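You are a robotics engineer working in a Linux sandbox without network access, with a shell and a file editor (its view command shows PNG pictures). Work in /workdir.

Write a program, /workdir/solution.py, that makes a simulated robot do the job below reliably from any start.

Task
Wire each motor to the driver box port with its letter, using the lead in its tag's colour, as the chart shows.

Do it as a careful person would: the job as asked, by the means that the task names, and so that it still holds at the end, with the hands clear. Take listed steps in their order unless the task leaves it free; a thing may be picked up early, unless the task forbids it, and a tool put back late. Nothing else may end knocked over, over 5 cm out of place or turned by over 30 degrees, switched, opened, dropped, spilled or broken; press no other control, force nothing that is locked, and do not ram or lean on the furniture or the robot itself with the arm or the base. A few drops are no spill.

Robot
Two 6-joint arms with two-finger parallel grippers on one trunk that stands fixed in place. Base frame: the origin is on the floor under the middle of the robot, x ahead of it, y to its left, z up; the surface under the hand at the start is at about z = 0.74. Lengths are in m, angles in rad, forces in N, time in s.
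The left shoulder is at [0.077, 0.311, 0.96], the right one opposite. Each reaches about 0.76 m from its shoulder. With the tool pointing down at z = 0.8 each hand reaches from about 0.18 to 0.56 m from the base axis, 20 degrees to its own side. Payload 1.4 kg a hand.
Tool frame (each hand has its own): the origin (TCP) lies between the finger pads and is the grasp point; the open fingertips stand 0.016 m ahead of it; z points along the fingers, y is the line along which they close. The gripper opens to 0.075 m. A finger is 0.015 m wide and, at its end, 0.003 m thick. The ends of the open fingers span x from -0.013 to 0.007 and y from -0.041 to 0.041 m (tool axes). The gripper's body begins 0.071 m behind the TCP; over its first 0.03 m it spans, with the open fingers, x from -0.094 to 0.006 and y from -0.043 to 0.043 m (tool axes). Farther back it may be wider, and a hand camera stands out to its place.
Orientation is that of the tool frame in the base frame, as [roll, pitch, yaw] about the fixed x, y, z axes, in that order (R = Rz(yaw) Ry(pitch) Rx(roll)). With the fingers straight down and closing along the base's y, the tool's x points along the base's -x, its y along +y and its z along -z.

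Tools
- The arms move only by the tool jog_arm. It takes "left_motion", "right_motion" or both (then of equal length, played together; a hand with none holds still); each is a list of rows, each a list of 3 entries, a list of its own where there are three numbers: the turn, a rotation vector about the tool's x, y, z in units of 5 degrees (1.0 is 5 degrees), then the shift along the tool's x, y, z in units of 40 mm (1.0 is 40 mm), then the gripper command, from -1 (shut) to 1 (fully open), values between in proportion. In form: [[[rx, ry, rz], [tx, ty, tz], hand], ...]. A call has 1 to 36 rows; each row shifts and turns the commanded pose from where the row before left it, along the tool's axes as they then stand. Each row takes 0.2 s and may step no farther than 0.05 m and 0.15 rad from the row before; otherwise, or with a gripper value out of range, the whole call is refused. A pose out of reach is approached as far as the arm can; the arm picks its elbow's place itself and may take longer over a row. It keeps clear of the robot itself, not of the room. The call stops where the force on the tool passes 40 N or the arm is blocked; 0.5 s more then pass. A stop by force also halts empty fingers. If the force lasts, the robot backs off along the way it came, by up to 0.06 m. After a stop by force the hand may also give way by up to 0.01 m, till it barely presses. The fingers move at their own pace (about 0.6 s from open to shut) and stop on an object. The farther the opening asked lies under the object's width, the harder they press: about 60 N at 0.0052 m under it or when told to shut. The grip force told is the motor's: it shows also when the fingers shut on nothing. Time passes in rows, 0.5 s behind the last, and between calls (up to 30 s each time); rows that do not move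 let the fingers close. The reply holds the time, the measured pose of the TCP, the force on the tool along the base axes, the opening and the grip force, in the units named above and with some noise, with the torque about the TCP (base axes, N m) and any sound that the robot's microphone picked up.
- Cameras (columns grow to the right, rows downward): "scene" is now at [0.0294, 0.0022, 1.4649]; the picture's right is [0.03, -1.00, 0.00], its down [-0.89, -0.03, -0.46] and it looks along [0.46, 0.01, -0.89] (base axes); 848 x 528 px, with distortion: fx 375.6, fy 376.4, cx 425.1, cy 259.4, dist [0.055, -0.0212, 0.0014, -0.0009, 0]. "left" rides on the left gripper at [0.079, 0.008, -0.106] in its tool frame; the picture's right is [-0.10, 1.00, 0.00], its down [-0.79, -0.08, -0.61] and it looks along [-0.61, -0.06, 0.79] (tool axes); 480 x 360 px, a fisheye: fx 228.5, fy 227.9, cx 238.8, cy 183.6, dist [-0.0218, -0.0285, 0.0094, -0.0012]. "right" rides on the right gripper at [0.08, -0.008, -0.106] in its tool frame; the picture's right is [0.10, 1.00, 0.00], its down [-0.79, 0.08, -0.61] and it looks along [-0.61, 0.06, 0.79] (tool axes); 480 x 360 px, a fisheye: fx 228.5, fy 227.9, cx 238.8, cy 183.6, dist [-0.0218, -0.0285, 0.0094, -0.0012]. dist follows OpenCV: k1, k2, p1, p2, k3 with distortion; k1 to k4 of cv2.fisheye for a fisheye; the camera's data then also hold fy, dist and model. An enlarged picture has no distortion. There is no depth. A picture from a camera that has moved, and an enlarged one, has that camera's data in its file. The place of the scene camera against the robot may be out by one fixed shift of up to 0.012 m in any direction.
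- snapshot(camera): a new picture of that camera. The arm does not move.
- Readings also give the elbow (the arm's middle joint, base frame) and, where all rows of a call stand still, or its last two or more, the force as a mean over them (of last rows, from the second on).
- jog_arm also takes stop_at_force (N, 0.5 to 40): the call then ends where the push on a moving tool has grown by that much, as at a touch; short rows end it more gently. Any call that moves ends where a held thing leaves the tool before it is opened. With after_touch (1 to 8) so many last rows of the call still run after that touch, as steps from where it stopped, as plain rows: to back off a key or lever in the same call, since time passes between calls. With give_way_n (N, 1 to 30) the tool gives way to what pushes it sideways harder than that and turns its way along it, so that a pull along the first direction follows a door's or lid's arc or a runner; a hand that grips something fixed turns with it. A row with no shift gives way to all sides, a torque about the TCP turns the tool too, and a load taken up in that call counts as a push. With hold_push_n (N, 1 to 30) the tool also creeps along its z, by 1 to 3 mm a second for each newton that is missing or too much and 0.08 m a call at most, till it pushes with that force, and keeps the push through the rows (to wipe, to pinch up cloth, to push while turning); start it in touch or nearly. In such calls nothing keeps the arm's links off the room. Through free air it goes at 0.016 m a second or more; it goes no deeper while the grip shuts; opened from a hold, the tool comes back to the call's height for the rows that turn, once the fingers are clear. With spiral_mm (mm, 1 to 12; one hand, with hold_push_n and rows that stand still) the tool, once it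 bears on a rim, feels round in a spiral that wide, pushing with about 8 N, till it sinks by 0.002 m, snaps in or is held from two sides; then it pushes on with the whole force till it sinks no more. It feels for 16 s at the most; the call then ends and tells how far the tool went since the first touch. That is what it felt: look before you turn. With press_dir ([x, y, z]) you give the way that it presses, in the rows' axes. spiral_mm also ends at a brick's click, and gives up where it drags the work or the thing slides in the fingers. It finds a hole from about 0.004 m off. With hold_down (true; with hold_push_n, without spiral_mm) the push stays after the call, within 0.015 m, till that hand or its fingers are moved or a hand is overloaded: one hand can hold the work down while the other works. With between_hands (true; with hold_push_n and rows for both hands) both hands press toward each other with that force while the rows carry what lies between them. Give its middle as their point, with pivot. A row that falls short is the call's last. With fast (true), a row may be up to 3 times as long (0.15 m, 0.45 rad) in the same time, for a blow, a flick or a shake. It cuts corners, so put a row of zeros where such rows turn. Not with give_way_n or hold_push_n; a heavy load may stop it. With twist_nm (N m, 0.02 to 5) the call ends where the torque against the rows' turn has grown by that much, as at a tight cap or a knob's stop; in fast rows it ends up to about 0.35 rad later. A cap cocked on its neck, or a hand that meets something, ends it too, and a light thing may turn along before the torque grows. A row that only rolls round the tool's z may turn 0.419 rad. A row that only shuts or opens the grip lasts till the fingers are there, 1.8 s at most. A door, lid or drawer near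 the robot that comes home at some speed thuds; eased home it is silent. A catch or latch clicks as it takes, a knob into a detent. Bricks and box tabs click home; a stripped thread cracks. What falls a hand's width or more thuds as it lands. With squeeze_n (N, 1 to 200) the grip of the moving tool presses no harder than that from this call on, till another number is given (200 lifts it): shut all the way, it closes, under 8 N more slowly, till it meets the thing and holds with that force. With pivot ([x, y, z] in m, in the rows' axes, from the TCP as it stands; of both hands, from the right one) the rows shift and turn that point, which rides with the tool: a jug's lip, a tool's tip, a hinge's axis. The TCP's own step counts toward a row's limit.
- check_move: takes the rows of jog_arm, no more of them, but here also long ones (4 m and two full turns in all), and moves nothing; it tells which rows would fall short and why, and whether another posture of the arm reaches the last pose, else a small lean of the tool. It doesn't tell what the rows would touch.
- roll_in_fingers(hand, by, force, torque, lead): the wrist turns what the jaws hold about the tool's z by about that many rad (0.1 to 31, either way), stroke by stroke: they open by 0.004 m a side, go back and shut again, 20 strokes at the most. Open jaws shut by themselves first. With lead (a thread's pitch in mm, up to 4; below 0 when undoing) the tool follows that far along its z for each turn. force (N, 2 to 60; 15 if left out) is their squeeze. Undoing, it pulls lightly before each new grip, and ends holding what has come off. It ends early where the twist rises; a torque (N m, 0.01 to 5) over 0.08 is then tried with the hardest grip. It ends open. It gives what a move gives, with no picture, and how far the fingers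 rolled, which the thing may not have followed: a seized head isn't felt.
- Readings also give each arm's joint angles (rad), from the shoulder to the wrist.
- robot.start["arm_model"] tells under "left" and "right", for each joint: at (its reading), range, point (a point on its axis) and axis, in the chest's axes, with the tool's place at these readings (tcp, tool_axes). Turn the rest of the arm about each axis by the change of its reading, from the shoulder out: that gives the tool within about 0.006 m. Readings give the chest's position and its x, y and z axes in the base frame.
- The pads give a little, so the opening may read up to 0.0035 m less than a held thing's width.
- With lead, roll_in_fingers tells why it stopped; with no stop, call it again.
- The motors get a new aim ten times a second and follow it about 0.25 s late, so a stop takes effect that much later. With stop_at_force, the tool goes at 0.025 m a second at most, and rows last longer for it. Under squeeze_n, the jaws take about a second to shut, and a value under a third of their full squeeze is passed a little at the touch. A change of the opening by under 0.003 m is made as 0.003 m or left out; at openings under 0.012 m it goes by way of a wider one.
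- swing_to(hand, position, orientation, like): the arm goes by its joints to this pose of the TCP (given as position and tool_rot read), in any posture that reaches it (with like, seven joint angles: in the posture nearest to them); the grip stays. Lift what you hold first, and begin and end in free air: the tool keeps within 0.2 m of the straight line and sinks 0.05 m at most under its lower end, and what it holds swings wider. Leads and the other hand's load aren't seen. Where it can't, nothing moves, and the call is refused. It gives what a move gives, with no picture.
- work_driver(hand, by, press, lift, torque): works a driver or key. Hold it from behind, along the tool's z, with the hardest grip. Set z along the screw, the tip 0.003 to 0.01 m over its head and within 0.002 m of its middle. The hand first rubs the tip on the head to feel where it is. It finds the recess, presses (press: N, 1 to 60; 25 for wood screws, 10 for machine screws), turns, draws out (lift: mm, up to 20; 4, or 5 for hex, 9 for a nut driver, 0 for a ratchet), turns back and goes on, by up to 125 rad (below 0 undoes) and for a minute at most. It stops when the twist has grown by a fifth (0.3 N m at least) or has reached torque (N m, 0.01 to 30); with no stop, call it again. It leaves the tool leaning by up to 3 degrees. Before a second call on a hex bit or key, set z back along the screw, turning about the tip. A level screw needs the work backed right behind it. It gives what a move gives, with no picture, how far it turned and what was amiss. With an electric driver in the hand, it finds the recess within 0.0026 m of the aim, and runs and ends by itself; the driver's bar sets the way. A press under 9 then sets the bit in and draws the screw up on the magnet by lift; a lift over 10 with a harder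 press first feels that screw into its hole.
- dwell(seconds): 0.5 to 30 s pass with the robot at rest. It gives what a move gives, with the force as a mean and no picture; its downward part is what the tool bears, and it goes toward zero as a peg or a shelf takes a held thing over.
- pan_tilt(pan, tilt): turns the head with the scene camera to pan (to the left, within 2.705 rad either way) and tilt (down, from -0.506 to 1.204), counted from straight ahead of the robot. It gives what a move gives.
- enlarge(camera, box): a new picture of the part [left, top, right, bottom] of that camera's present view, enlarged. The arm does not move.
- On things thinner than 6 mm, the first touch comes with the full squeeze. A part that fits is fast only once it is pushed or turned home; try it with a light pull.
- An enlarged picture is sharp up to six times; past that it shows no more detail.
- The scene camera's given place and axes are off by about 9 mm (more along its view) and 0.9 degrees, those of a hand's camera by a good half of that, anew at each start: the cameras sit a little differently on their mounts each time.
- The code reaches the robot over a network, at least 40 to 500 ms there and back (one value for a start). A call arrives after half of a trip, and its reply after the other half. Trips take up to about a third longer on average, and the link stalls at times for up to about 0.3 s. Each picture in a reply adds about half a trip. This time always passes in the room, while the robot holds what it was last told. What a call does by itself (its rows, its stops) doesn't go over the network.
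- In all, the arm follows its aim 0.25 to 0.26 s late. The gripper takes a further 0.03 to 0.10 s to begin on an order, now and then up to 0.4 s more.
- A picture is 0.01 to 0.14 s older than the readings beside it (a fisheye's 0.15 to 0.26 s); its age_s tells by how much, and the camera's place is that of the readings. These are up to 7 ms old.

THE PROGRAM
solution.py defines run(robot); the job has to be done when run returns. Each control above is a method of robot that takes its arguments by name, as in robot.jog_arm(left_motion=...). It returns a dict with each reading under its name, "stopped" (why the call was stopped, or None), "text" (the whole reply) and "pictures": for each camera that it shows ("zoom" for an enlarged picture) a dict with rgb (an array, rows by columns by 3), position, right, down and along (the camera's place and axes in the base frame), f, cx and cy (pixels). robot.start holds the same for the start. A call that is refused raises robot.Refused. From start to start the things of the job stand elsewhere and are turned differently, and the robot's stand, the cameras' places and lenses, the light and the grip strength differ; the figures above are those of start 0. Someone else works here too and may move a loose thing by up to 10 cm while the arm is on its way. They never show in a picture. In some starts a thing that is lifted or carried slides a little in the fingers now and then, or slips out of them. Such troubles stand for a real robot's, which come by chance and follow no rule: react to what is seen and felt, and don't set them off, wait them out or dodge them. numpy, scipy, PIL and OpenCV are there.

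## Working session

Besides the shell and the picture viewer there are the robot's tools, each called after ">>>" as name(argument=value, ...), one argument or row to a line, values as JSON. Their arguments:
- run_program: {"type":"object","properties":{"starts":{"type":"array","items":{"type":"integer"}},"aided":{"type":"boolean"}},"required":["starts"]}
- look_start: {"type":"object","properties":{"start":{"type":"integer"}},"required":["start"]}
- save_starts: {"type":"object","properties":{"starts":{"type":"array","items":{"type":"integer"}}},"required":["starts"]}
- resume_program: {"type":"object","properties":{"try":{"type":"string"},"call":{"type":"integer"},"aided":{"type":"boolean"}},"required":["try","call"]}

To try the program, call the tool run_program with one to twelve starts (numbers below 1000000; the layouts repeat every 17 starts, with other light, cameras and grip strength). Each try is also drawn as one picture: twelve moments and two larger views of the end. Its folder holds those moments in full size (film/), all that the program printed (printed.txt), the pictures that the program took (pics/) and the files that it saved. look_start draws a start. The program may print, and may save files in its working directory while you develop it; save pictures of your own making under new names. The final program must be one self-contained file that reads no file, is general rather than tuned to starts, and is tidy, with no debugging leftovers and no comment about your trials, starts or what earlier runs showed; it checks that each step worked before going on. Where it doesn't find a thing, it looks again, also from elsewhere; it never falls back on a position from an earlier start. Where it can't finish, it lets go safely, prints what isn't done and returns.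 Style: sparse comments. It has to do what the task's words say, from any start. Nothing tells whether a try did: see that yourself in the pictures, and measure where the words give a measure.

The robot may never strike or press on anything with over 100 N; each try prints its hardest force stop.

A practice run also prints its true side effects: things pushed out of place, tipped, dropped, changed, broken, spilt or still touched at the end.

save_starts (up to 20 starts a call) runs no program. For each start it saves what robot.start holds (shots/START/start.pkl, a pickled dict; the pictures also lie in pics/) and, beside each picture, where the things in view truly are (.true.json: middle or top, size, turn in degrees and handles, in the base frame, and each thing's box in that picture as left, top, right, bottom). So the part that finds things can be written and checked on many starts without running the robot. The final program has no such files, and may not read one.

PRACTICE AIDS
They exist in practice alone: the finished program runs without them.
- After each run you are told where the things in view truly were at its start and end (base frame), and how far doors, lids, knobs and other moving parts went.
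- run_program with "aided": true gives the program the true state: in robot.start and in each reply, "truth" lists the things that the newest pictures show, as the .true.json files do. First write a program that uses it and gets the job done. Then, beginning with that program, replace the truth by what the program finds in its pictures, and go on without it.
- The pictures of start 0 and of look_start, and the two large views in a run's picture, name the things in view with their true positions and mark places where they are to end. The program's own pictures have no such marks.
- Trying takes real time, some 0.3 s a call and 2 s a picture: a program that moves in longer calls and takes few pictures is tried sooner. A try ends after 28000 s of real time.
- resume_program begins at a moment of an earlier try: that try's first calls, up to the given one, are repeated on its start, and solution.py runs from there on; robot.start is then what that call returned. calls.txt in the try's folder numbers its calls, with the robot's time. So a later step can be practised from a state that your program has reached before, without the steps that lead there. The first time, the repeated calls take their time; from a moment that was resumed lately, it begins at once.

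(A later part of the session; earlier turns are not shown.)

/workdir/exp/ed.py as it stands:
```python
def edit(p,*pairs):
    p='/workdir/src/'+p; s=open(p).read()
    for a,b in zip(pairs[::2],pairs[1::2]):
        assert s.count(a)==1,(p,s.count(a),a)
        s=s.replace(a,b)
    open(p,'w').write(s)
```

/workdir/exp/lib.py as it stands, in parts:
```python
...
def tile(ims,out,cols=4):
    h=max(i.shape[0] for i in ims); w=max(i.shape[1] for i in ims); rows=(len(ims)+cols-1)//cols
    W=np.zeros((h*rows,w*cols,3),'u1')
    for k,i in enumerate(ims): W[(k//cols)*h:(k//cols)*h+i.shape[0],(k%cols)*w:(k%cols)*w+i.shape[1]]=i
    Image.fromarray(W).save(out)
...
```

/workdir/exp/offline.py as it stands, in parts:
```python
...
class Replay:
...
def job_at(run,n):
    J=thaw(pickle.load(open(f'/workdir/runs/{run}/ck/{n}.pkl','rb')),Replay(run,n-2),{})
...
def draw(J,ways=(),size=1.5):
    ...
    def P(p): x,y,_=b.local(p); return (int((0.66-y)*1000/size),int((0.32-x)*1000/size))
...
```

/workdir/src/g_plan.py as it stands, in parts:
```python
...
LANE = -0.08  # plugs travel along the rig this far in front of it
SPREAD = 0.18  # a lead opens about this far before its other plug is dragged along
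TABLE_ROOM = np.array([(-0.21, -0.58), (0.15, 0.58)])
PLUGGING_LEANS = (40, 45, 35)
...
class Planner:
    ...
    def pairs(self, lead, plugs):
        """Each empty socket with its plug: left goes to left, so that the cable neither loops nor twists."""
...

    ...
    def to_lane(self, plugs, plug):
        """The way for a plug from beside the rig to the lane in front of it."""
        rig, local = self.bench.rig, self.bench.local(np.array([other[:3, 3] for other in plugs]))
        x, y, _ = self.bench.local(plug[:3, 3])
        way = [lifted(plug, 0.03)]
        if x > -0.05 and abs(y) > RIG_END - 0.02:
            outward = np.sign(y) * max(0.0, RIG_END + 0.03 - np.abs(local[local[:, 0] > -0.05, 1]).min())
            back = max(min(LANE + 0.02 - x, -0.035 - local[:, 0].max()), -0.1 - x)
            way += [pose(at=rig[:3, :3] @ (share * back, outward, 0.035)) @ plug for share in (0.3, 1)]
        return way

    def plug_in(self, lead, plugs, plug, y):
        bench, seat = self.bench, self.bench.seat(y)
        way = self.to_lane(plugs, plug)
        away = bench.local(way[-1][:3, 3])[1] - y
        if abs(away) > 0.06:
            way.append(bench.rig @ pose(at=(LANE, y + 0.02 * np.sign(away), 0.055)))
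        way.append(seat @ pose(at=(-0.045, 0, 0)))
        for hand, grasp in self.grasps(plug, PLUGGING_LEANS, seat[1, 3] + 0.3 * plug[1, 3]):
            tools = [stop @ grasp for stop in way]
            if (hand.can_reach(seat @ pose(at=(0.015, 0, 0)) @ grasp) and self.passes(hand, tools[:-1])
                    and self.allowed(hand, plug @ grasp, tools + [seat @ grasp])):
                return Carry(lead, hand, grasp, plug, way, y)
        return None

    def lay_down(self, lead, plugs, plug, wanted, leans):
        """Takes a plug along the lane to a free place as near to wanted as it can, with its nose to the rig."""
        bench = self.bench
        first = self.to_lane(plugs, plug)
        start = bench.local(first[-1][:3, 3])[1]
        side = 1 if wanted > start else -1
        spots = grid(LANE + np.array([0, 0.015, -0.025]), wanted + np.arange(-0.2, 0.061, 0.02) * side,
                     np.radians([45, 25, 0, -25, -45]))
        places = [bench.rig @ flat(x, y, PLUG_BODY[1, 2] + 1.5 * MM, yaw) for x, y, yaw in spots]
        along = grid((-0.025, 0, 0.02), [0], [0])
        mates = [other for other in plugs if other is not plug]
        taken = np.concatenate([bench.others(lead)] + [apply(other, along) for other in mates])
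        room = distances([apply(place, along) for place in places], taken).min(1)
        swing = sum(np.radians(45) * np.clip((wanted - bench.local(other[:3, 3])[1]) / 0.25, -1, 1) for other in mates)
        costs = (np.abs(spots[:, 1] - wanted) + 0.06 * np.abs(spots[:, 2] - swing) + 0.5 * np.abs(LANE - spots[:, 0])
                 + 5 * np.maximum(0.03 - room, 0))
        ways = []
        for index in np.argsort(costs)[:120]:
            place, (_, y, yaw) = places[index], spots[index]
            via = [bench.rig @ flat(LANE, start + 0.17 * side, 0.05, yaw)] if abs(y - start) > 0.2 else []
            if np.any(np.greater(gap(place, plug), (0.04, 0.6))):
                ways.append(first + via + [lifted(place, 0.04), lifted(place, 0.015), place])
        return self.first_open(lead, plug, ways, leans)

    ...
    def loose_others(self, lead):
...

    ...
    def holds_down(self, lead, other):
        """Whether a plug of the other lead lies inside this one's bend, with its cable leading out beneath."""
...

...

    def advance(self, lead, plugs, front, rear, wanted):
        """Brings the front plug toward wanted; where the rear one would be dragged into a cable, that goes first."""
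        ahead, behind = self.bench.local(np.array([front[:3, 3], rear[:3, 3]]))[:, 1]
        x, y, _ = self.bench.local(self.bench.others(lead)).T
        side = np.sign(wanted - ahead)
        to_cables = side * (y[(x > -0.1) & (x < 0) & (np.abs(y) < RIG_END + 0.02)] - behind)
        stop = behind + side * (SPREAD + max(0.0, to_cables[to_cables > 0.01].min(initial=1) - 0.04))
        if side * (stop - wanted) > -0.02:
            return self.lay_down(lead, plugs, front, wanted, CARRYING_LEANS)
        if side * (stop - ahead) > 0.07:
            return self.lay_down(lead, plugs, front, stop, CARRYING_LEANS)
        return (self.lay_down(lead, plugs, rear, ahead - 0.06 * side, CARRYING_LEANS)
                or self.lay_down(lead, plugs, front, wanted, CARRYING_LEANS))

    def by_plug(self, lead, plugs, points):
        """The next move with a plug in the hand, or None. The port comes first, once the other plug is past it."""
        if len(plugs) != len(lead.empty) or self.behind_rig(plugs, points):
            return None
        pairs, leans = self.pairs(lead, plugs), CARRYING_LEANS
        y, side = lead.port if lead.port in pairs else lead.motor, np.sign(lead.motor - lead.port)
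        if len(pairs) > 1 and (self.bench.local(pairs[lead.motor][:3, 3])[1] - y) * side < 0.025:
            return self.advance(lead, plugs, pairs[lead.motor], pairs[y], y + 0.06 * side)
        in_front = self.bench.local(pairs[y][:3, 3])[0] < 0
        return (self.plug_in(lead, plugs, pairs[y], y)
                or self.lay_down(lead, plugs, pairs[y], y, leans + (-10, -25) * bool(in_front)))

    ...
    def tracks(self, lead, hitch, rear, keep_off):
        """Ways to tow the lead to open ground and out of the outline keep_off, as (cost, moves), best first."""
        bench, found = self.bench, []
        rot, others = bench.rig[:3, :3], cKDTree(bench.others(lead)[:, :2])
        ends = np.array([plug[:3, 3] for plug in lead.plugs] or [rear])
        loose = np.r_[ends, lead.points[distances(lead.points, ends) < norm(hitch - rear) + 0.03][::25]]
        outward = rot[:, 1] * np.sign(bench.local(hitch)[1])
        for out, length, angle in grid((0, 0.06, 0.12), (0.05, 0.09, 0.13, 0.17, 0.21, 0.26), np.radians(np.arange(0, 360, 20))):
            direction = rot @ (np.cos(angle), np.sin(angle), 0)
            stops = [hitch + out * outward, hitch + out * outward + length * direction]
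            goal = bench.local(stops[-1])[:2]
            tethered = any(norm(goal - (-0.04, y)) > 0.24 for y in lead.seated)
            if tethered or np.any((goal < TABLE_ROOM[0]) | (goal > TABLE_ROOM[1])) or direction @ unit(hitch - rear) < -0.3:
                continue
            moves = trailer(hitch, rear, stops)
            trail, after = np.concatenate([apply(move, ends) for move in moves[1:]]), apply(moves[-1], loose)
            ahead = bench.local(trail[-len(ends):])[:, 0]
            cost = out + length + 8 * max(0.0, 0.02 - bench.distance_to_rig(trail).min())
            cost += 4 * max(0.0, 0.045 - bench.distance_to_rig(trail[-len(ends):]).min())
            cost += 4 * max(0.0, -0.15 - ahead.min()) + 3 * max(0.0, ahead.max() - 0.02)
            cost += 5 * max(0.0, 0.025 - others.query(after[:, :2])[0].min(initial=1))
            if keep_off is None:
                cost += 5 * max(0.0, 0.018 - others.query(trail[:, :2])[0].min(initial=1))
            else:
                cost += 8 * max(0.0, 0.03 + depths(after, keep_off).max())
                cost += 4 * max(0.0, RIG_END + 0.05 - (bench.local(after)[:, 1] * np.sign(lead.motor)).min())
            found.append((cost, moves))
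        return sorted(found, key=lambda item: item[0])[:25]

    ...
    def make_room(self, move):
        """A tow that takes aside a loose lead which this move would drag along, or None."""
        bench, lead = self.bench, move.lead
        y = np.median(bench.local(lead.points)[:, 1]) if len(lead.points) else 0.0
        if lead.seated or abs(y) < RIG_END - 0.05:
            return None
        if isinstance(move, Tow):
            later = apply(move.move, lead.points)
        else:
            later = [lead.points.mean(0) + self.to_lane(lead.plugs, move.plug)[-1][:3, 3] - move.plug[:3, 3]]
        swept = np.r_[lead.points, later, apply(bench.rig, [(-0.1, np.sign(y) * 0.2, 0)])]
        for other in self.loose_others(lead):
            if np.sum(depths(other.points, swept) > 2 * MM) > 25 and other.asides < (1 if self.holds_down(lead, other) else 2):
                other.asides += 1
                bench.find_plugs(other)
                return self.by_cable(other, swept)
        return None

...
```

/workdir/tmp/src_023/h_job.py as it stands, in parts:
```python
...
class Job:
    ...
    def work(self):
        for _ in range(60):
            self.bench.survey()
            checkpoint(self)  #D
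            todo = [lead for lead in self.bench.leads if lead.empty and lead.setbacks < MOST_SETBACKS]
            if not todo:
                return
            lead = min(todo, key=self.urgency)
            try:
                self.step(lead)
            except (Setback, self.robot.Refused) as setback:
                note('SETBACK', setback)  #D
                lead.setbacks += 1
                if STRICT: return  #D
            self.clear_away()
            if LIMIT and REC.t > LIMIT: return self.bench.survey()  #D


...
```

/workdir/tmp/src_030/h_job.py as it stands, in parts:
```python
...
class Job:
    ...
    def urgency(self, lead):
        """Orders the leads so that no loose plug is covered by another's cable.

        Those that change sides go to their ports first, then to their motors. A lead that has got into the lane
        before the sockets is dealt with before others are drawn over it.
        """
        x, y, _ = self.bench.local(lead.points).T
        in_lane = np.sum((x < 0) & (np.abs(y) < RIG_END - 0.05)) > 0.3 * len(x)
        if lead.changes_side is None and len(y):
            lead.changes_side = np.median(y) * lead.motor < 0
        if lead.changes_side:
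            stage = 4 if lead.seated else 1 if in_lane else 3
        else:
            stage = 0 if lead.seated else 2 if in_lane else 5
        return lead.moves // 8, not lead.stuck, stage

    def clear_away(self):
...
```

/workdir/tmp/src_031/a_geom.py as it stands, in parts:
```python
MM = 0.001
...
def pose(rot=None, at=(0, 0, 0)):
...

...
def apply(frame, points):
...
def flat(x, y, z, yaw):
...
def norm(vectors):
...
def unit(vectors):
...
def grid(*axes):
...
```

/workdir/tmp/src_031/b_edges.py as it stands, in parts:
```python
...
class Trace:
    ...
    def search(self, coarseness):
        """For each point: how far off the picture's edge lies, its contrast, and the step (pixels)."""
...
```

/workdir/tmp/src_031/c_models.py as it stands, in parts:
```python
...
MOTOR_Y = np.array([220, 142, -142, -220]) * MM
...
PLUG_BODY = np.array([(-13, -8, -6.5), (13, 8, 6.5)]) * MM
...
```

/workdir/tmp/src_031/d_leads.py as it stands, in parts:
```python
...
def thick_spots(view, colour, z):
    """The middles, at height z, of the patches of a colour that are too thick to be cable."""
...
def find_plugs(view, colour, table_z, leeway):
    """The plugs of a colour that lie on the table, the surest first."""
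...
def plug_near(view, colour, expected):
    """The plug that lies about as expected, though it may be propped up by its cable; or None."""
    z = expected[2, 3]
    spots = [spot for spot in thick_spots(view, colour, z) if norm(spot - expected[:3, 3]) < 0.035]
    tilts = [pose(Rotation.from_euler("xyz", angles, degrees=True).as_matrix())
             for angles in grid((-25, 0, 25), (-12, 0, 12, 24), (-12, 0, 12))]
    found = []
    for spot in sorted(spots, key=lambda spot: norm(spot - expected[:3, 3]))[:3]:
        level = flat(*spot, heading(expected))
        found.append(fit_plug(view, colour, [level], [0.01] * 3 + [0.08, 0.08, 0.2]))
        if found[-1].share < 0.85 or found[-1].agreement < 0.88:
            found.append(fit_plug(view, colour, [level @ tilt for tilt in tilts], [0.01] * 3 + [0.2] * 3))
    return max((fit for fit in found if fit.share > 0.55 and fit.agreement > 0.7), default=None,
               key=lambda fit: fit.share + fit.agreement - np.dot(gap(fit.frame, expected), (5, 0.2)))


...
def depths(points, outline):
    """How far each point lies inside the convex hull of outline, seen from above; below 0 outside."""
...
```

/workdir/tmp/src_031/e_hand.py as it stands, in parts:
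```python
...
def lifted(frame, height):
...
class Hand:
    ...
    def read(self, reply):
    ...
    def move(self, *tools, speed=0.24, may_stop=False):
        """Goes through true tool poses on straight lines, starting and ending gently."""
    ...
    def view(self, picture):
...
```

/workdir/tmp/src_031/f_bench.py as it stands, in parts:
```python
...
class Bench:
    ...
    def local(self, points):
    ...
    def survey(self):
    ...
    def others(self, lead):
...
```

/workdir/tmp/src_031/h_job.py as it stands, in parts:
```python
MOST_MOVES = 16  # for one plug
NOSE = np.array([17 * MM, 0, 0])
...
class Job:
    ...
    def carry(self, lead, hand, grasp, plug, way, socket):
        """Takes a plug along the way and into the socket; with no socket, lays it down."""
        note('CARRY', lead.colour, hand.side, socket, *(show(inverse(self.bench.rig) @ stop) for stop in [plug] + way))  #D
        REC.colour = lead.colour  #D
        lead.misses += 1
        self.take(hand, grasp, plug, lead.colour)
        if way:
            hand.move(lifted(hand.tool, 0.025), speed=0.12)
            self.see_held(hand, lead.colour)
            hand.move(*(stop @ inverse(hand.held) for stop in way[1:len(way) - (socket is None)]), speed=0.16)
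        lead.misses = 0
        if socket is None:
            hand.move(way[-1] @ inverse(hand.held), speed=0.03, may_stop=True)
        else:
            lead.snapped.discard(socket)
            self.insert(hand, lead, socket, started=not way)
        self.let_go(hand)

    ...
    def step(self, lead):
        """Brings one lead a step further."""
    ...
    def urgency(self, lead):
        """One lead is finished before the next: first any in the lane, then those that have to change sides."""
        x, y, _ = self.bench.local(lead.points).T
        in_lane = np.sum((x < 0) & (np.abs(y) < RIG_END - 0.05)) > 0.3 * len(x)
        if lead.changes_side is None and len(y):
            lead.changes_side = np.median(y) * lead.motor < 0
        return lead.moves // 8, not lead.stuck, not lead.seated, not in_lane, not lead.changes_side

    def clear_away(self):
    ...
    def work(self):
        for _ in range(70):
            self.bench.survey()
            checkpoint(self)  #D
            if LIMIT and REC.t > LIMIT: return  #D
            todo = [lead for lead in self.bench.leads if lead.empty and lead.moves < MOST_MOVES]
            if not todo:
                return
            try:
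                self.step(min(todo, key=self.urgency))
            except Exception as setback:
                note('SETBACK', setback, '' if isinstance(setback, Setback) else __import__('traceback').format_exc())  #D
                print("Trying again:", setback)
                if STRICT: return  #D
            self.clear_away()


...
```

View /workdir/tmp/a.png

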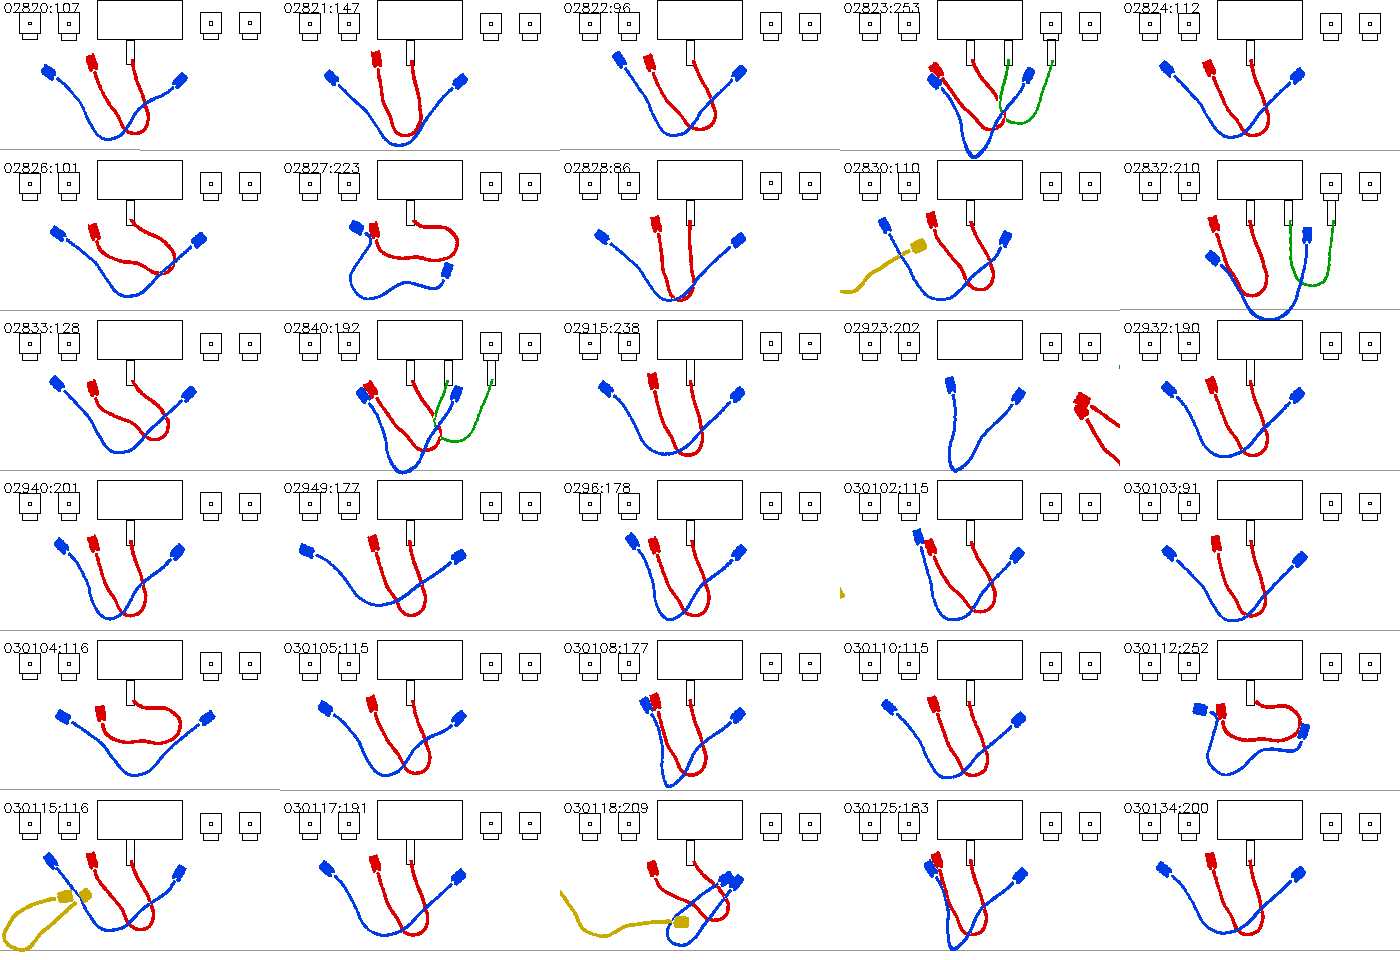

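```bash
cd /workdir && for r in 030_start108 030_start125 030_start112; do echo == $r; grep -E "CARRY|TOW|SETBACK" runs/$r/log.txt | sed -E 's/\[ *([-0-9.]+) +([-0-9.]+) +[-0-9.]+ *\] \[ *[-0-9.]+ +[-0-9.]+ +([-0-9.]+) *\]/(\1,\2,\3)/g' | awk '{ if (length($0)>140) print substr($0,1,85) " ... " substr($0,length($0)-28); else print }' | sed -n 4,17p; done
```

```text
== 030_start108
[64 77s] CARRY red right None (9.4,-342.1,-9.3) (9.4,-342.1,-9.3) (-11.5,-342.1,-9.3) (-60.,-342.1,-9.3) (-80.,-226.2,25.) (-80.,-226.2,25.)
[81 97s] CARRY red right None (-86.3,-167.3,19.8) (-86.3,-167.3,19.8) (-80.,2.7,45.) (-80.,79.,45.) (-80.,79.,45.)
[97 117s] CARRY red right 0.019 (-66.8,-198.7,-54.3) (-66.8,-198.7,-54.3) (-80.,-1.,0.) (-58.,19.,0.)
[132 153s] TOW blue left (-16.1,303.6,-136.5) (-37.,303.2,-137.8) (-122.1,303.4,-136.9) (-186.1,303.6,-134.7) (-186.1,303.6,-134.7)
[145 173s] CARRY blue left None (1.4,312.6,22.1) (1.4,312.6,22.1) (-17.,312.6,22.1) ( ... .,-79.,-45.) (-80.,-79.,-45.)
[178 208s] CARRY blue left -0.019 (-53.3,105.9,30.8) (-53.3,105.9,30.8) (-80.,1.,0.) (-58.,-19.,0.)
[201 229s] SETBACK the fingers do not get around the blue plug 
[205 233s] CARRY blue left -0.019 (-53.3,106.,30.3) (-53.3,106.,30.3) (-80.,1.,0.) (-58.,-19.,0.)
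[228 255s] SETBACK the fingers do not get around the blue plug 
[237 258s] TOW blue left (-195.4,72.7,-166.5) (-193.2,46.8,-157.9) (-204.3,24.,-146.7)
[250 280s] CARRY blue left -0.019 (-74.,95.2,39.) (-74.,95.2,39.) (-80.,1.,0.) (-58.,-19.,0.)
[361 389s] TOW red right (-93.1,-24.3,-105.2) (-104.,-46.3,-96.5) (-147.9,-119.,-79.6) (-179.2,-171.6,-72.9) (-179.2,-171.6,-72.9)
[375 412s] CARRY red left None (-132.,-89.7,50.4) (-132.,-89.7,50.4) (-80.,80.3,0.) (-80.,220.,0.) (-80.,220.,0.)
[379 419s] SETBACK the red plug is no longer between the fingers 
== 030_start125
[65 101s] CARRY red right None (13.2,-341.4,-10.8) (13.2,-341.4,-10.8) (-8.8,-341.4,- ... -225.2,25.) (-80.,-225.2,25.)
[82 128s] CARRY red right None (-84.8,-166.6,20.) (-84.8,-166.6,20.) (-80.,3.4,45.) (-80.,79.,45.) (-80.,79.,45.)
[98 154s] CARRY red right 0.019 (-65.1,-200.5,-55.2) (-65.1,-200.5,-55.2) (-80.,-1.,0.) (-58.,19.,0.)
[137 207s] TOW blue left (-14.4,305.,-140.2) (-35.4,304.7,-141.3) (-120.4,304.8,-140.2) (-184.4,305.1,-138.) (-184.4,305.1,-138.)
[151 233s] TOW blue left (-129.8,274.2,142.8) (-141.4,290.5,138.9) (-168.4,306.1,132.)
[164 259s] CARRY blue left None (5.8,279.1,14.9) (5.8,279.1,14.9) (-13.9,286.,14.9) ( ... .,-79.,-45.) (-80.,-79.,-45.)
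[175 281s] SETBACK the left arm did not get there: stopped in row 20 (left hand): the ... pose is now the measured one 
[184 291s] CARRY blue left -0.019 (-60.1,97.6,33.2) (-60.1,97.6,33.2) (-80.,1.,0.) (-58.,-19.,0.)
[207 323s] SETBACK the fingers do not get around the blue plug 
[220 327s] TOW blue left (-212.8,42.9,127.4) (-202.3,64.7,119.6) (-204.7,91.9,109.3)
[233 358s] CARRY blue left -0.019 (-42.9,101.4,19.) (-42.9,101.4,19.) (-80.,1.,0.) (-58.,-19.,0.)
[242 373s] SETBACK the blue plug is no longer between the fingers 
[246 378s] CARRY blue left -0.019 (-52.5,114.2,22.2) (-52.5,114.2,22.2) (-80.,1.,0.) (-58.,-19.,0.)
[255 393s] SETBACK the blue plug is no longer between the fingers 
== 030_start112
[62 101s] TOW red right (-146.5,-292.1,-149.4) (-136.1,-270.8,-161.2) (-137.6,-243.5,-168.7)
[75 124s] CARRY red right None (13.5,-290.3,-61.9) (13.5,-290.3,-61.9) (-8.5,-290.3,- ... (-80.,79.,45.) (-80.,79.,45.)
[93 152s] TOW red right (-138.3,-56.2,-117.8) (-145.3,-34.7,-133.4) (-162.7,-13.4,-143.4)
[106 181s] CARRY red right 0.019 (-62.5,-106.3,-69.3) (-62.5,-106.3,-69.3) (-80.,-1.,0.) (-58.,19.,0.)
[166 259s] TOW yellow left (-89.,332.3,175.1) (-82.5,355.1,169.7) (-97.2,417.4,145.9) ... .2,108.) (-195.4,572.5,106.6)
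[180 287s] TOW blue left (34.8,330.,-177.6) (37.5,353.6,175.) (-7.9,422.6,-179.7) (-34.2,448.,-173.5)
[194 313s] TOW blue left (-41.9,431.7,-166.8) (-56.8,410.9,-159.2) (-115.6,364.4,-132.) (-142.4,349.4,-121.9)
[207 339s] CARRY blue left None (15.2,292.4,49.5) (15.2,292.4,49.5) (-7.4,292.4,49.5) ... .,-19.,-45.) (-80.,-19.,-45.)
[223 369s] CARRY blue right None (-87.7,-8.9,-22.5) (-87.7,-8.9,-22.5) (-80.,-119.,0.) (-80.,-119.,0.)
[240 396s] TOW blue left (-144.6,38.4,99.4) (-163.2,45.1,101.9) (-191.6,55.5,99.5)
[253 423s] CARRY blue right -0.019 (-61.1,120.2,77.) (-61.1,120.2,77.) (-80.,1.,0.) (-58.,-19.,0.)
[287 473s] CARRY red left 0.22 (-63.1,78.2,8.8) (-63.1,78.2,8.8) (-80.,200.,0.) (-58.,220.,0.)
[332 532s] SETBACK the blue lead is out of sight or reach 
[337 539s] SETBACK the blue lead is out of sight or reach 
```

```bash
cd /workdir && cat exp/t9.py; cat exp/t39.py; cat exp/t7.py; for l in $(seq 0 16); do for d in $(ls runs | grep -E "^(027|028|030|031)_" | sort -r); do s=${d##*start}; if [ $((s % 17)) = $l ]; then echo -n "$d:$(ls runs/$d/ck | sed 's/.pkl//' | sort -n | head -1) "; break; fi; done; done
```

```text
exec(open('/workdir/exp/offline.py').read())
# usage: t9.py run:ck ... -> top view of the surveys
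ims=[]
for a in sys.argv[1:]:
    run,n=a.split(':'); J=job_at(run,int(n)); J.bench.survey()
    for l in J.bench.leads:
        if l.empty: J.bench.find_plugs(l)
    ims.append(draw(J,size=2))
tile(ims,'tmp/a.png',2)
exec(open('/workdir/exp/offline.py').read())
note=lambda *a:None
for a in sys.argv[1:]:
    run,n,col=a.split(':'); J=job_at(run,int(n)); J.bench.survey(); P=J.planner; b=J.bench
    lead=[l for l in b.leads if l.colour==col][0]; b.find_plugs(lead); move=P.by_plug(lead,lead.plugs,lead.points)
    if not move: print(a,'no carry'); continue
    y=np.median(b.local(lead.points)[:,1]); out=[]
    for share in (0,0.5,1):
        shift=pose(at=share*(P.to_lane(lead.plugs,move.plug)[-1][:3,3]-move.plug[:3,3]))
        swept=np.r_[lead.points,apply(shift,lead.points),apply(b.rig,[(-0.1,np.sign(y)*0.2,0)])]
        d=np.concatenate([depths(o.points,swept) for o in P.loose_others(lead) if np.median(b.local(o.points)[:,1])*y>0])
        out.append('%d/%d'%(np.sort(d)[-25]*1000,np.sum(d>2*MM)))
    print(a,*out)
exec(open('/workdir/exp/offline.py').read())
# usage: t7.py run:ck[:colour] ... -> what the planner would do (pale: predicted lead after a tow)
note=lambda *a:None
ims=[]
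for a in sys.argv[1:]:
    run,n,*col=a.split(':'); J=job_at(run,int(n)); J.bench.survey(); ways=[]; after=[]
    todo=[l for l in J.bench.leads if l.empty]; R=inverse(J.bench.rig)
    f=lambda T:'(%d,%d,%d)'%(*(R@T)[:2,3]*1000,np.degrees(heading(R@T)))
    for l in ([l for l in todo if l.colour in col] if col else [min(todo,key=J.urgency)]):
        t=time.time(); m=J.planner.next_move(l)
        if isinstance(m,Tow): s='TOW %s %s %s>%s'%(m.lead.colour,m.hand.side,f(m.grip),f(m.way[-1])); ways.append([m.grip]+m.way); after.append((m.lead.colour,apply(m.move,m.lead.points)))
        elif m: s='CARRY %s %s lean %d %s %s>%s'%(m.lead.colour,m.hand.side,round(np.degrees(np.arcsin(m.grasp[0,2]))),m.socket,f(m.plug),f((m.way or [m.plug])[-1])); ways.append([m.plug]+m.way)
        else: s='none'
        print(a[4:],l.colour,len(l.plugs),s,'%.1fs'%(time.time()-t))
    im=draw(J,ways,size=2.2)
    for c,pts in after:
        for x,y,_ in J.bench.local(pts[::6]): cv2.circle(im,(int((0.66-y)*1000/2.2),int((0.32-x)*1000/2.2)),0,tuple(int(255-(255-v)*0.6) for v in RGB[c]))
    cv2.putText(im,a[4:],(3,35),0,0.45,(0,0,0)); ims.append(im[20:262])
tile(ims,'tmp/a.png',2)
031_start204:17 030_start103:17 031_start206:17 030_start105:16 031_start208:17 028_start22:17 031_start227:17 028_start24:17 030_start110:17 031_start213:17 031_start231:17 028_start28:17 027_start12:17 031_start217:17 031_start218:17 031_start219:17 031_start220:17 
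```

```bash
cd /workdir && cat > exp/t42.py <<'E'
exec(open('/workdir/exp/offline.py').read())
note=lambda *a:None
ims=[]
for k,a in enumerate(sys.argv[1:]):
    run,n=a.split(':'); J=job_at(run,int(n))
    for l in J.bench.leads: l.plugs=[]
    im=np.ascontiguousarray(draw(J,size=2.6)[20:225,30:480]); cv2.putText(im,'L%d'%(int(run[9:])%17),(200,190),0,0.5,(0,0,0)); ims.append(im)
tile(ims,'tmp/a.png',3)
E
echo 031_start204:17 030_start103:17 031_start206:17 030_start105:16 031_start208:17 028_start22:17 031_start227:17 028_start24:17 030_start110:17 031_start213:17 031_start231:17 028_start28:17 027_start12:17 031_start217:17 031_start218:17 031_start219:17 031_start220:17 > tmp/firsts; python3 exp/t42.py $(cat tmp/firsts) >/dev/null
```

```text
(no output)
```

View /workdir/tmp/a.png

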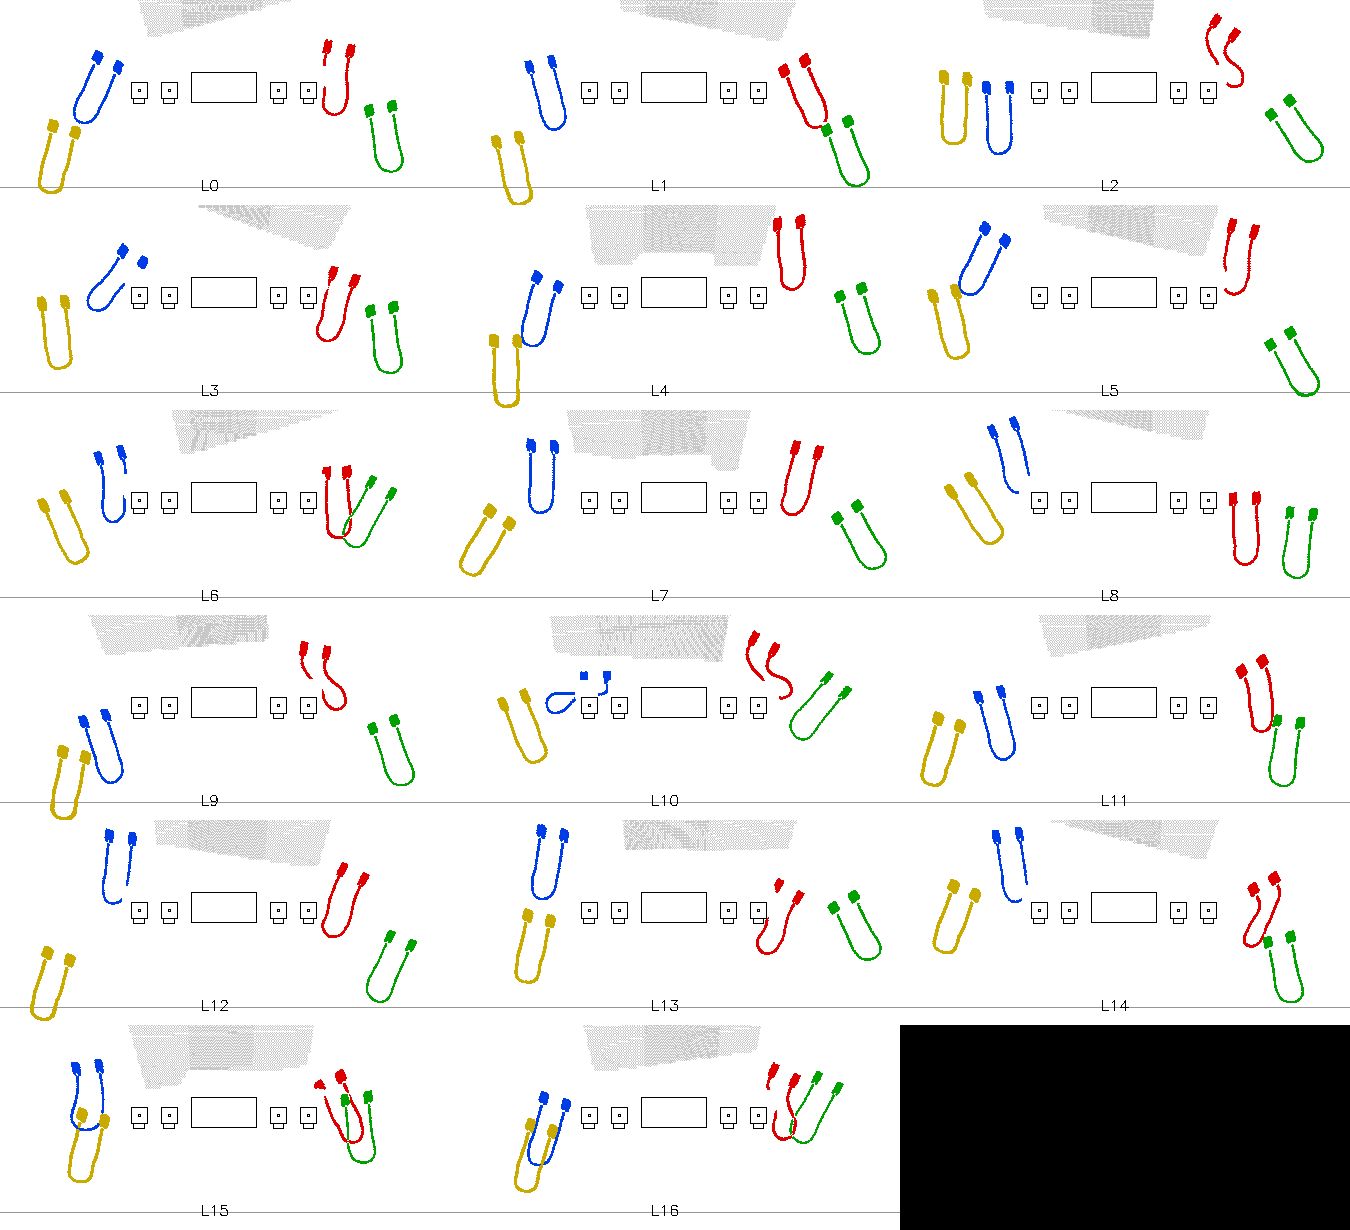

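```bash
cd /workdir && cat exp/t40.py; cat exp/ed.py; python3 exp/t40.py 2>&1 | tail -12
```

```text
exec(open('/workdir/exp/offline.py').read())
run,n,colour='031_start218',416,'green'
R=replies(run); J=job_at(run,413); h=J.hands[1]
x=[x for x in R if x[0]==n][0]; tool=x[4]['right'][1]
p=picture(run,n,R); v=View(p,tool@h.camera)
for hull in hand_hulls(0.032): block(v,apply(tool,hull),0.8*MM)
print('raw',p['rgb'][335,250],p['rgb'][200,100],'bal',v.rgb[335,250],v.rgb[200,100],v.rgb[300,240])
v=v.only(colour); exp=J.bench.rig@flat(-0.115,-0.422,0.0065,np.radians(44))
sp=thick_spots(v,colour,exp[2,3]); print((sp-exp[:3,3])*1000)
for s in sp:
    f=fit_plug(v,colour,[flat(*s,heading(exp))],[0.01]*3+[0.08,0.08,0.2]); print(f.share,f.agreement,f.support)
tile([overlay(v,PlugModel(colour),f.frame),np.dstack([v.tint(colour)*255]*3).astype('u1'),np.dstack([v.blocked*255]*3).astype('u1')],'tmp/a.png',3)
def edit(p,*pairs):
    p='/workdir/src/'+p; s=open(p).read()
    for a,b in zip(pairs[::2],pairs[1::2]):
        assert s.count(a)==1,(p,s.count(a),a)
        s=s.replace(a,b)
    open(p,'w').write(s)
raw [46 98 62] [60 64 73] bal [ 67.2241 131.9353  75.2857] [87.6836 86.1618 88.6429] [24.8437 40.3883 27.9286]
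[[ 55.8476 -32.4949   0.    ]
 [ 26.9108  34.8415   0.    ]]
0.9310344827586207 0.8982456140350877 54
0.8191489361702128 0.878345498783455 77
```

```bash
cd /workdir && cp -r src tmp/src_031b && cat > /tmp/e1.py <<'E'
exec(open('exp/ed.py').read())
edit('d_leads.py',
'''    z = expected[2, 3]
    spots = [spot for spot in thick_spots(view, colour, z) if norm(spot - expected[:3, 3]) < 0.035]
''','''    rays = unit(thick_spots(view, colour, expected[2, 3]) - view.eye)
    spots = [spot for spot in view.eye + rays * norm(expected[:3, 3] - view.eye) if norm(spot - expected[:3, 3]) < 0.032]
''')
s=open('src/g_plan.py').read()
a=s.index('    def advance('); b=s.index('    def by_plug(')
open('src/g_plan.py','w').write(s[:a]+s[b:])
edit('g_plan.py',
'''SPREAD = 0.18  # a lead opens about this far before its other plug is dragged along
''','''CARRY_Z = 0.055
SPREAD = 0.175  # a lead opens at least this far before its other plug is dragged along
''',
'''        if len(pairs) > 1 and (self.bench.local(pairs[lead.motor][:3, 3])[1] - y) * side < 0.025:
            return self.advance(lead, plugs, pairs[lead.motor], pairs[y], y + 0.06 * side)
''','''        if len(pairs) > 1 and (self.bench.local(pairs[lead.motor][:3, 3])[1] - y) * side < 0.02:
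            return self.lay_down(lead, plugs, pairs[lead.motor], y + 0.047 * side, leans)
''',
'''        way = [lifted(plug, 0.03)]
''','''        rise = CARRY_Z - PLUG_BODY[1, 2]
        way = [lifted(plug, rise)]
''',
'''(share * back, outward, 0.035)) @ plug''','''(share * back, outward, rise)) @ plug''',
'''        if abs(away) > 0.06:
            way.append(bench.rig @ pose(at=(LANE, y + 0.02 * np.sign(away), 0.055)))''',
'''        if abs(away) > 0.04:
            way.append(bench.rig @ pose(at=(LANE, y + 0.02 * np.sign(away), CARRY_Z)))''',
'''        spots = grid(LANE + np.array([0, 0.015, -0.025]), wanted + np.arange(-0.2, 0.061, 0.02) * side,
                     np.radians([45, 25, 0, -25, -45]))''',
'''        ys = wanted + side * np.r_[np.arange(-0.2, -0.03, 0.02), np.arange(-0.02, 0.061, 0.01)]
        spots = grid(LANE + np.array([0, 0.015, -0.025]), ys, np.radians([45, 25, 0, -25, -45]))''',
'''                 + 5 * np.maximum(0.03 - room, 0))
''','''                 + 5 * np.maximum(0.03 - room, 0) + sum(self.dragging(lead, plug, mate, spots[:, 1]) for mate in mates))
''',
'''[bench.rig @ flat(LANE, start + 0.17 * side, 0.05, yaw)]''','''[bench.rig @ flat(LANE, start + 0.17 * side, CARRY_Z, yaw)]''',
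'''first + via + [lifted(place, 0.04), lifted(place, 0.015), place])''','''first + via + [lifted(place, 0.047), lifted(place, 0.015), place])''',
'''    def lay_down(self, lead, plugs, plug, wanted, leans):''',
'''    def dragging(self, lead, plug, mate, ys):
        """The cost of taking a plug to each of ys, where its mate would be dragged into another lead."""
        ahead, behind = self.bench.local(np.array([plug[:3, 3], mate[:3, 3]]))[:, 1]
        x, y, _ = self.bench.local(self.bench.others(lead)).T
        side = np.sign(ahead - behind)
        free = side * (y[(x > -0.1) & (x < 0) & (np.abs(y) < MOTOR_Y[1])] - behind)
        drag = side * (ys - behind) - max(SPREAD, abs(ahead - behind))
        return 3 * np.clip(drag - max(0.0, free[free > 0].min(initial=1) - 0.028), 0, 0.04)

    def lay_down(self, lead, plugs, plug, wanted, leans):''',
'''            tethered = any(norm(goal - (-0.04, y)) > 0.24 for y in lead.seated)
            if tethered or''','''            tethered = any(norm(goal - (-0.04, y)) > 0.24 for y in lead.seated)
            if tethered or norm(stops[-1] - hitch) < 0.045 or''',
'''        if isinstance(move, Tow):
            later = apply(move.move, lead.points)
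        else:
            later = [lead.points.mean(0) + self.to_lane(lead.plugs, move.plug)[-1][:3, 3] - move.plug[:3, 3]]
        swept = np.r_[lead.points, later, apply(bench.rig, [(-0.1, np.sign(y) * 0.2, 0)])]
        for other in self.loose_others(lead):
            if np.sum(depths(other.points, swept) > 2 * MM) > 25 and other.asides < (1 if self.holds_down(lead, other) else 2):
''','''        before = np.r_[lead.points, apply(bench.rig, [(-0.1, np.sign(y) * 0.2, 0)])]
        if isinstance(move, Tow):
            sure = swept = np.r_[before, apply(move.move, lead.points)]
        else:
            back = self.to_lane(lead.plugs, move.plug)[-1][:3, 3] - move.plug[:3, 3]
            sure, swept = (np.r_[before, lead.points + share * back] for share in (0.45, 0.8))
        for other in self.loose_others(lead):
            if np.sum(depths(other.points, sure) > 2 * MM) > 80 and other.asides < (1 if self.holds_down(lead, other) else 3):
''')
edit('h_job.py',
'MOST_MOVES = 16  # for one plug','MOST_MOVES = 42  # for one plug; a setback counts as three',
'''way[1:len(way) - (socket is None)]''','''way[:len(way) - (socket is None)]''',
'''        """One lead is finished before the next: first any in the lane, then those that have to change sides."""
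''','''        """Orders the leads so that no loose plug is covered by another's cable.

        Those that change sides go to their ports first, then to their motors. A lead that has got into the lane
        before the sockets is dealt with before others are drawn over it.
        """
''',
'''        return lead.moves // 8, not lead.stuck, not lead.seated, not in_lane, not lead.changes_side
''','''        if lead.changes_side:
            stage = 4 if lead.seated else 1 if in_lane else 3
        else:
            stage = 0 if lead.seated else 2 if in_lane else 5
        return lead.moves // 14, not lead.stuck, stage
''',
'''            try:
                self.step(min(todo, key=self.urgency))
            except Exception as setback:
''','''            lead = min(todo, key=self.urgency)
            try:
                self.step(lead)
            except Exception as setback:
                lead.moves += 2
''')
E
python3 /tmp/e1.py && ./build.sh "LIMIT=1300" && cat exp/lib.py | head -20; python3 exp/t7.py 030_start112:331:blue 030_start112:206:blue 030_start108:144:blue 028_start26:84:blue 2>&1 | tail; ls runs/030_start112/ck runs/030_start108/ck runs/028_start26/ck | tr '\n' ' '
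```

```text
import sys; sys.path.insert(0,'/workdir')
import geo, pickle, glob, time, json
for f in sorted(glob.glob('/workdir/src/*.py')): exec(compile(open(f).read(),f,'exec'))
from PIL import Image
np.set_printoptions(precision=4,suppress=True,linewidth=200)
def overlay(view,model,frame,gain=1.3,scale=1):
    im=cv2.resize(np.clip(view.rgb*gain+view.blocked[...,None]*[0,0,40],0,255).astype('u1'),None,fx=scale,fy=scale,interpolation=cv2.INTER_CUBIC)
    for e,l in model(apply(inverse(frame),view.eye)):
        if not len(e.rows): continue
        t=Trace(view,frame,e,l)
        if not len(t.points): continue
        off,st,step=t.search(1)
        for p,o,s,k in zip(t.pixels,off,st,step): cv2.circle(im,tuple(np.round(((p+0.5)*scale-0.5)*16).astype(int)),18,(0,255,255) if abs(o/k)<1.5 and s>7 else (255,0,255),-1,cv2.LINE_AA,4)
    return im
def tile(ims,out,cols=4):
    h=max(i.shape[0] for i in ims); w=max(i.shape[1] for i in ims); rows=(len(ims)+cols-1)//cols
    W=np.zeros((h*rows,w*cols,3),'u1')
    for k,i in enumerate(ims): W[(k//cols)*h:(k//cols)*h+i.shape[0],(k%cols)*w:(k%cols)*w+i.shape[1]]=i
    Image.fromarray(W).save(out)
def eul(T): return np.degrees(Rotation.from_matrix(T[:3,:3]).as_euler('xyz')).round(2)
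Traceback (most recent call last):
  File "/workdir/exp/t7.py", line 6, in <module>
    run,n,*col=a.split(':'); J=job_at(run,int(n)); J.bench.survey(); ways=[]; after=[]
                               ~~~~~~^^^^^^^^^^^^
  File "<string>", line 17, in job_at
FileNotFoundError: [Errno 2] No such file or directory: '/workdir/runs/030_start112/ck/331.pkl'
runs/028_start26/ck: 101.pkl 135.pkl 16.pkl 169.pkl 202.pkl 242.pkl 279.pkl 29.pkl 315.pkl 350.pkl 45.pkl 85.pkl  runs/030_start108/ck: 1005.pkl 1032.pkl 1046.pkl 1069.pkl 1075.pkl 1128.pkl 130.pkl 144.pkl 17.pkl 177.pkl 204.pkl 231.pkl 249.pkl 33.pkl 359.pkl 373.pkl 382.pkl 410.pkl 427.pkl 454.pkl 47.pkl 481.pkl 496.pkl 523.pkl 536.pkl 569.pkl 582.pkl 595.pkl 610.pkl 619.pkl 63.pkl 654.pkl 688.pkl 737.pkl 780.pkl 80.pkl 846.pkl 852.pkl 860.pkl 874.pkl 887.pkl 895.pkl 903.pkl 917.pkl 936.pkl 949.pkl 96.pkl 962.pkl 975.pkl 991.pkl  runs/030_start112/ck: 105.pkl 163.pkl 17.pkl 178.pkl 192.pkl 206.pkl 222.pkl 238.pkl 252.pkl 286.pkl 32.pkl 329.pkl 334.pkl 339.pkl 352.pkl 357.pkl 362.pkl 367.pkl 380.pkl 394.pkl 428.pkl 46.pkl 504.pkl 544.pkl 580.pkl 585.pkl 590.pkl 595.pkl 60.pkl 600.pkl 605.pkl 610.pkl 615.pkl 620.pkl 74.pkl 90.pkl 
```

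```bash
cd /workdir && python3 exp/t7.py 030_start112:329:blue 030_start112:206:blue 030_start108:144:blue 028_start26:85:blue 2>&1 | tail
```

```text
start112:329:blue blue 2 TOW blue left (-49,247,114)>(-1,325,101) 1.7s
start112:206:blue blue 2 CARRY blue left lean 10 None (15,292,49)>(-80,-5,-45) 1.1s
start108:144:blue blue 2 CARRY blue left lean 40 None (1,312,21)>(-80,-45,-45) 1.1s
start26:85:blue blue 2 TOW yellow left (-255,435,-122)>(-189,546,-165) 3.0s
```

View /workdir/tmp/a.png

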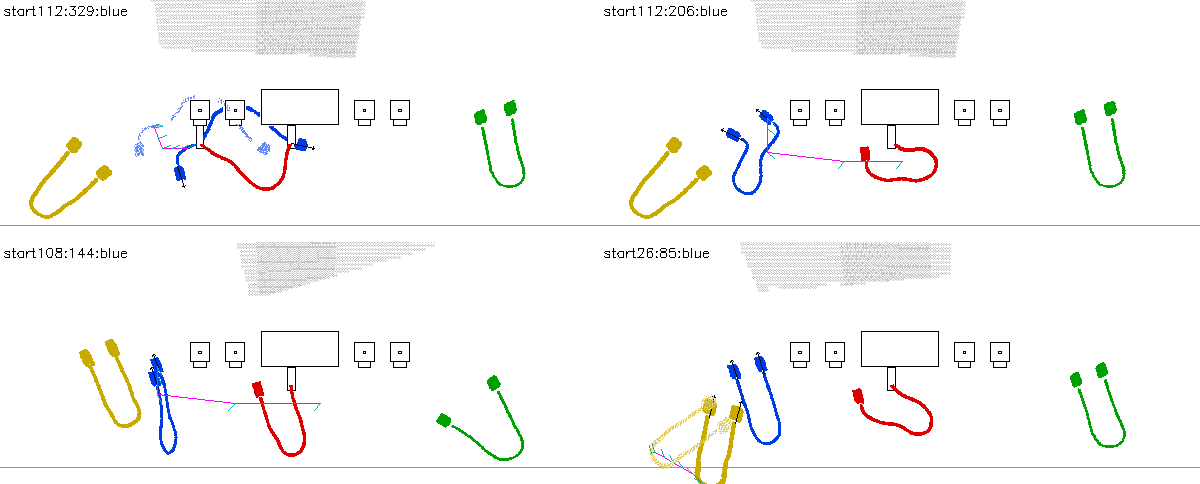

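```bash
cd /workdir && cat > exp/t39.py <<'E'
exec(open('/workdir/exp/offline.py').read())
import re
note=lambda *a:None
# for each run: every step that starts beside the rig; depth (25th point) of the neighbour in the swept hull
for run in sys.argv[1:]:
    ck=None; seen=set()
    for l in open(f'/workdir/runs/{run}/log.txt'):
        if 'CHECKPOINT' in l: ck=int(l[1:].split()[0])
        m=re.search(r'CARRY (red|blue)',l)
        if not m or m[1] in seen: continue
        seen.add(m[1]); col=m[1]
        J=job_at(run,ck); J.bench.survey(); P=J.planner; b=J.bench
        lead=[l for l in b.leads if l.colour==col][0]; b.find_plugs(lead); move=P.by_plug(lead,lead.plugs,lead.points)
        if not move: print(run,col,'no carry'); continue
        y=np.median(b.local(lead.points)[:,1]); out=[]
        back=P.to_lane(lead.plugs,move.plug)[-1][:3,3]-move.plug[:3,3]
        for share in (0,0.3,0.5,0.8):
            swept=np.r_[lead.points,lead.points+share*back,apply(b.rig,[(-0.1,np.sign(y)*0.2,0)])]
            d=np.concatenate([depths(o.points,swept) for o in P.loose_others(lead) if np.median(b.local(o.points)[:,1])*y>0]+[-np.ones(25)])
            out.append('%d'%(np.sort(d)[-25]*1000))
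        if int(out[-1])>-10: print('L%d'%(int(run[9:])%17),run,ck,col,'back %d'%(back[0]*1000),*out)
E
for r in 030_start102 030_start103 030_start104 030_start105 028_start21 028_start22 030_start108 028_start24 030_start110 028_start26 030_start112 028_start28 027_start12 030_start115 027_start14 030_start117 030_start118 031_start220; do python3 exp/t39.py $r 2>&1 | tail -2 & done; wait; nproc
```

```text
L12 027_start12 101 blue back -62 -16 -13 -11 -8
L1 030_start103 17 red back -140 -5 13 14 14
L11 028_start28 17 red back -179 -4 0 2 11
L8 030_start110 98 blue back -90 1 3 3 3
L5 028_start22 79 blue back -236 -3 7 17 28
L0 030_start102 99 blue back -150 -13 20 22 22
L13 030_start115 85 blue back -282 -1 52 61 61
L9 028_start26 29 red back -50 0 0 0 0
L9 028_start26 85 blue back -64 -4 2 6 13
L14 027_start14 17 red back -146 -5 12 24 40
L16 031_start220 181 blue back -71 26 31 31 31
L15 030_start117 32 red back -108 32 32 32 32
L15 030_start117 136 blue back -171 35 42 56 87
L16 030_start118 135 blue back -82 27 32 32 32
L6 030_start108 47 red back -80 34 35 35 35
L4 028_start21 129 blue back -111 -2 0 0 0
2
```

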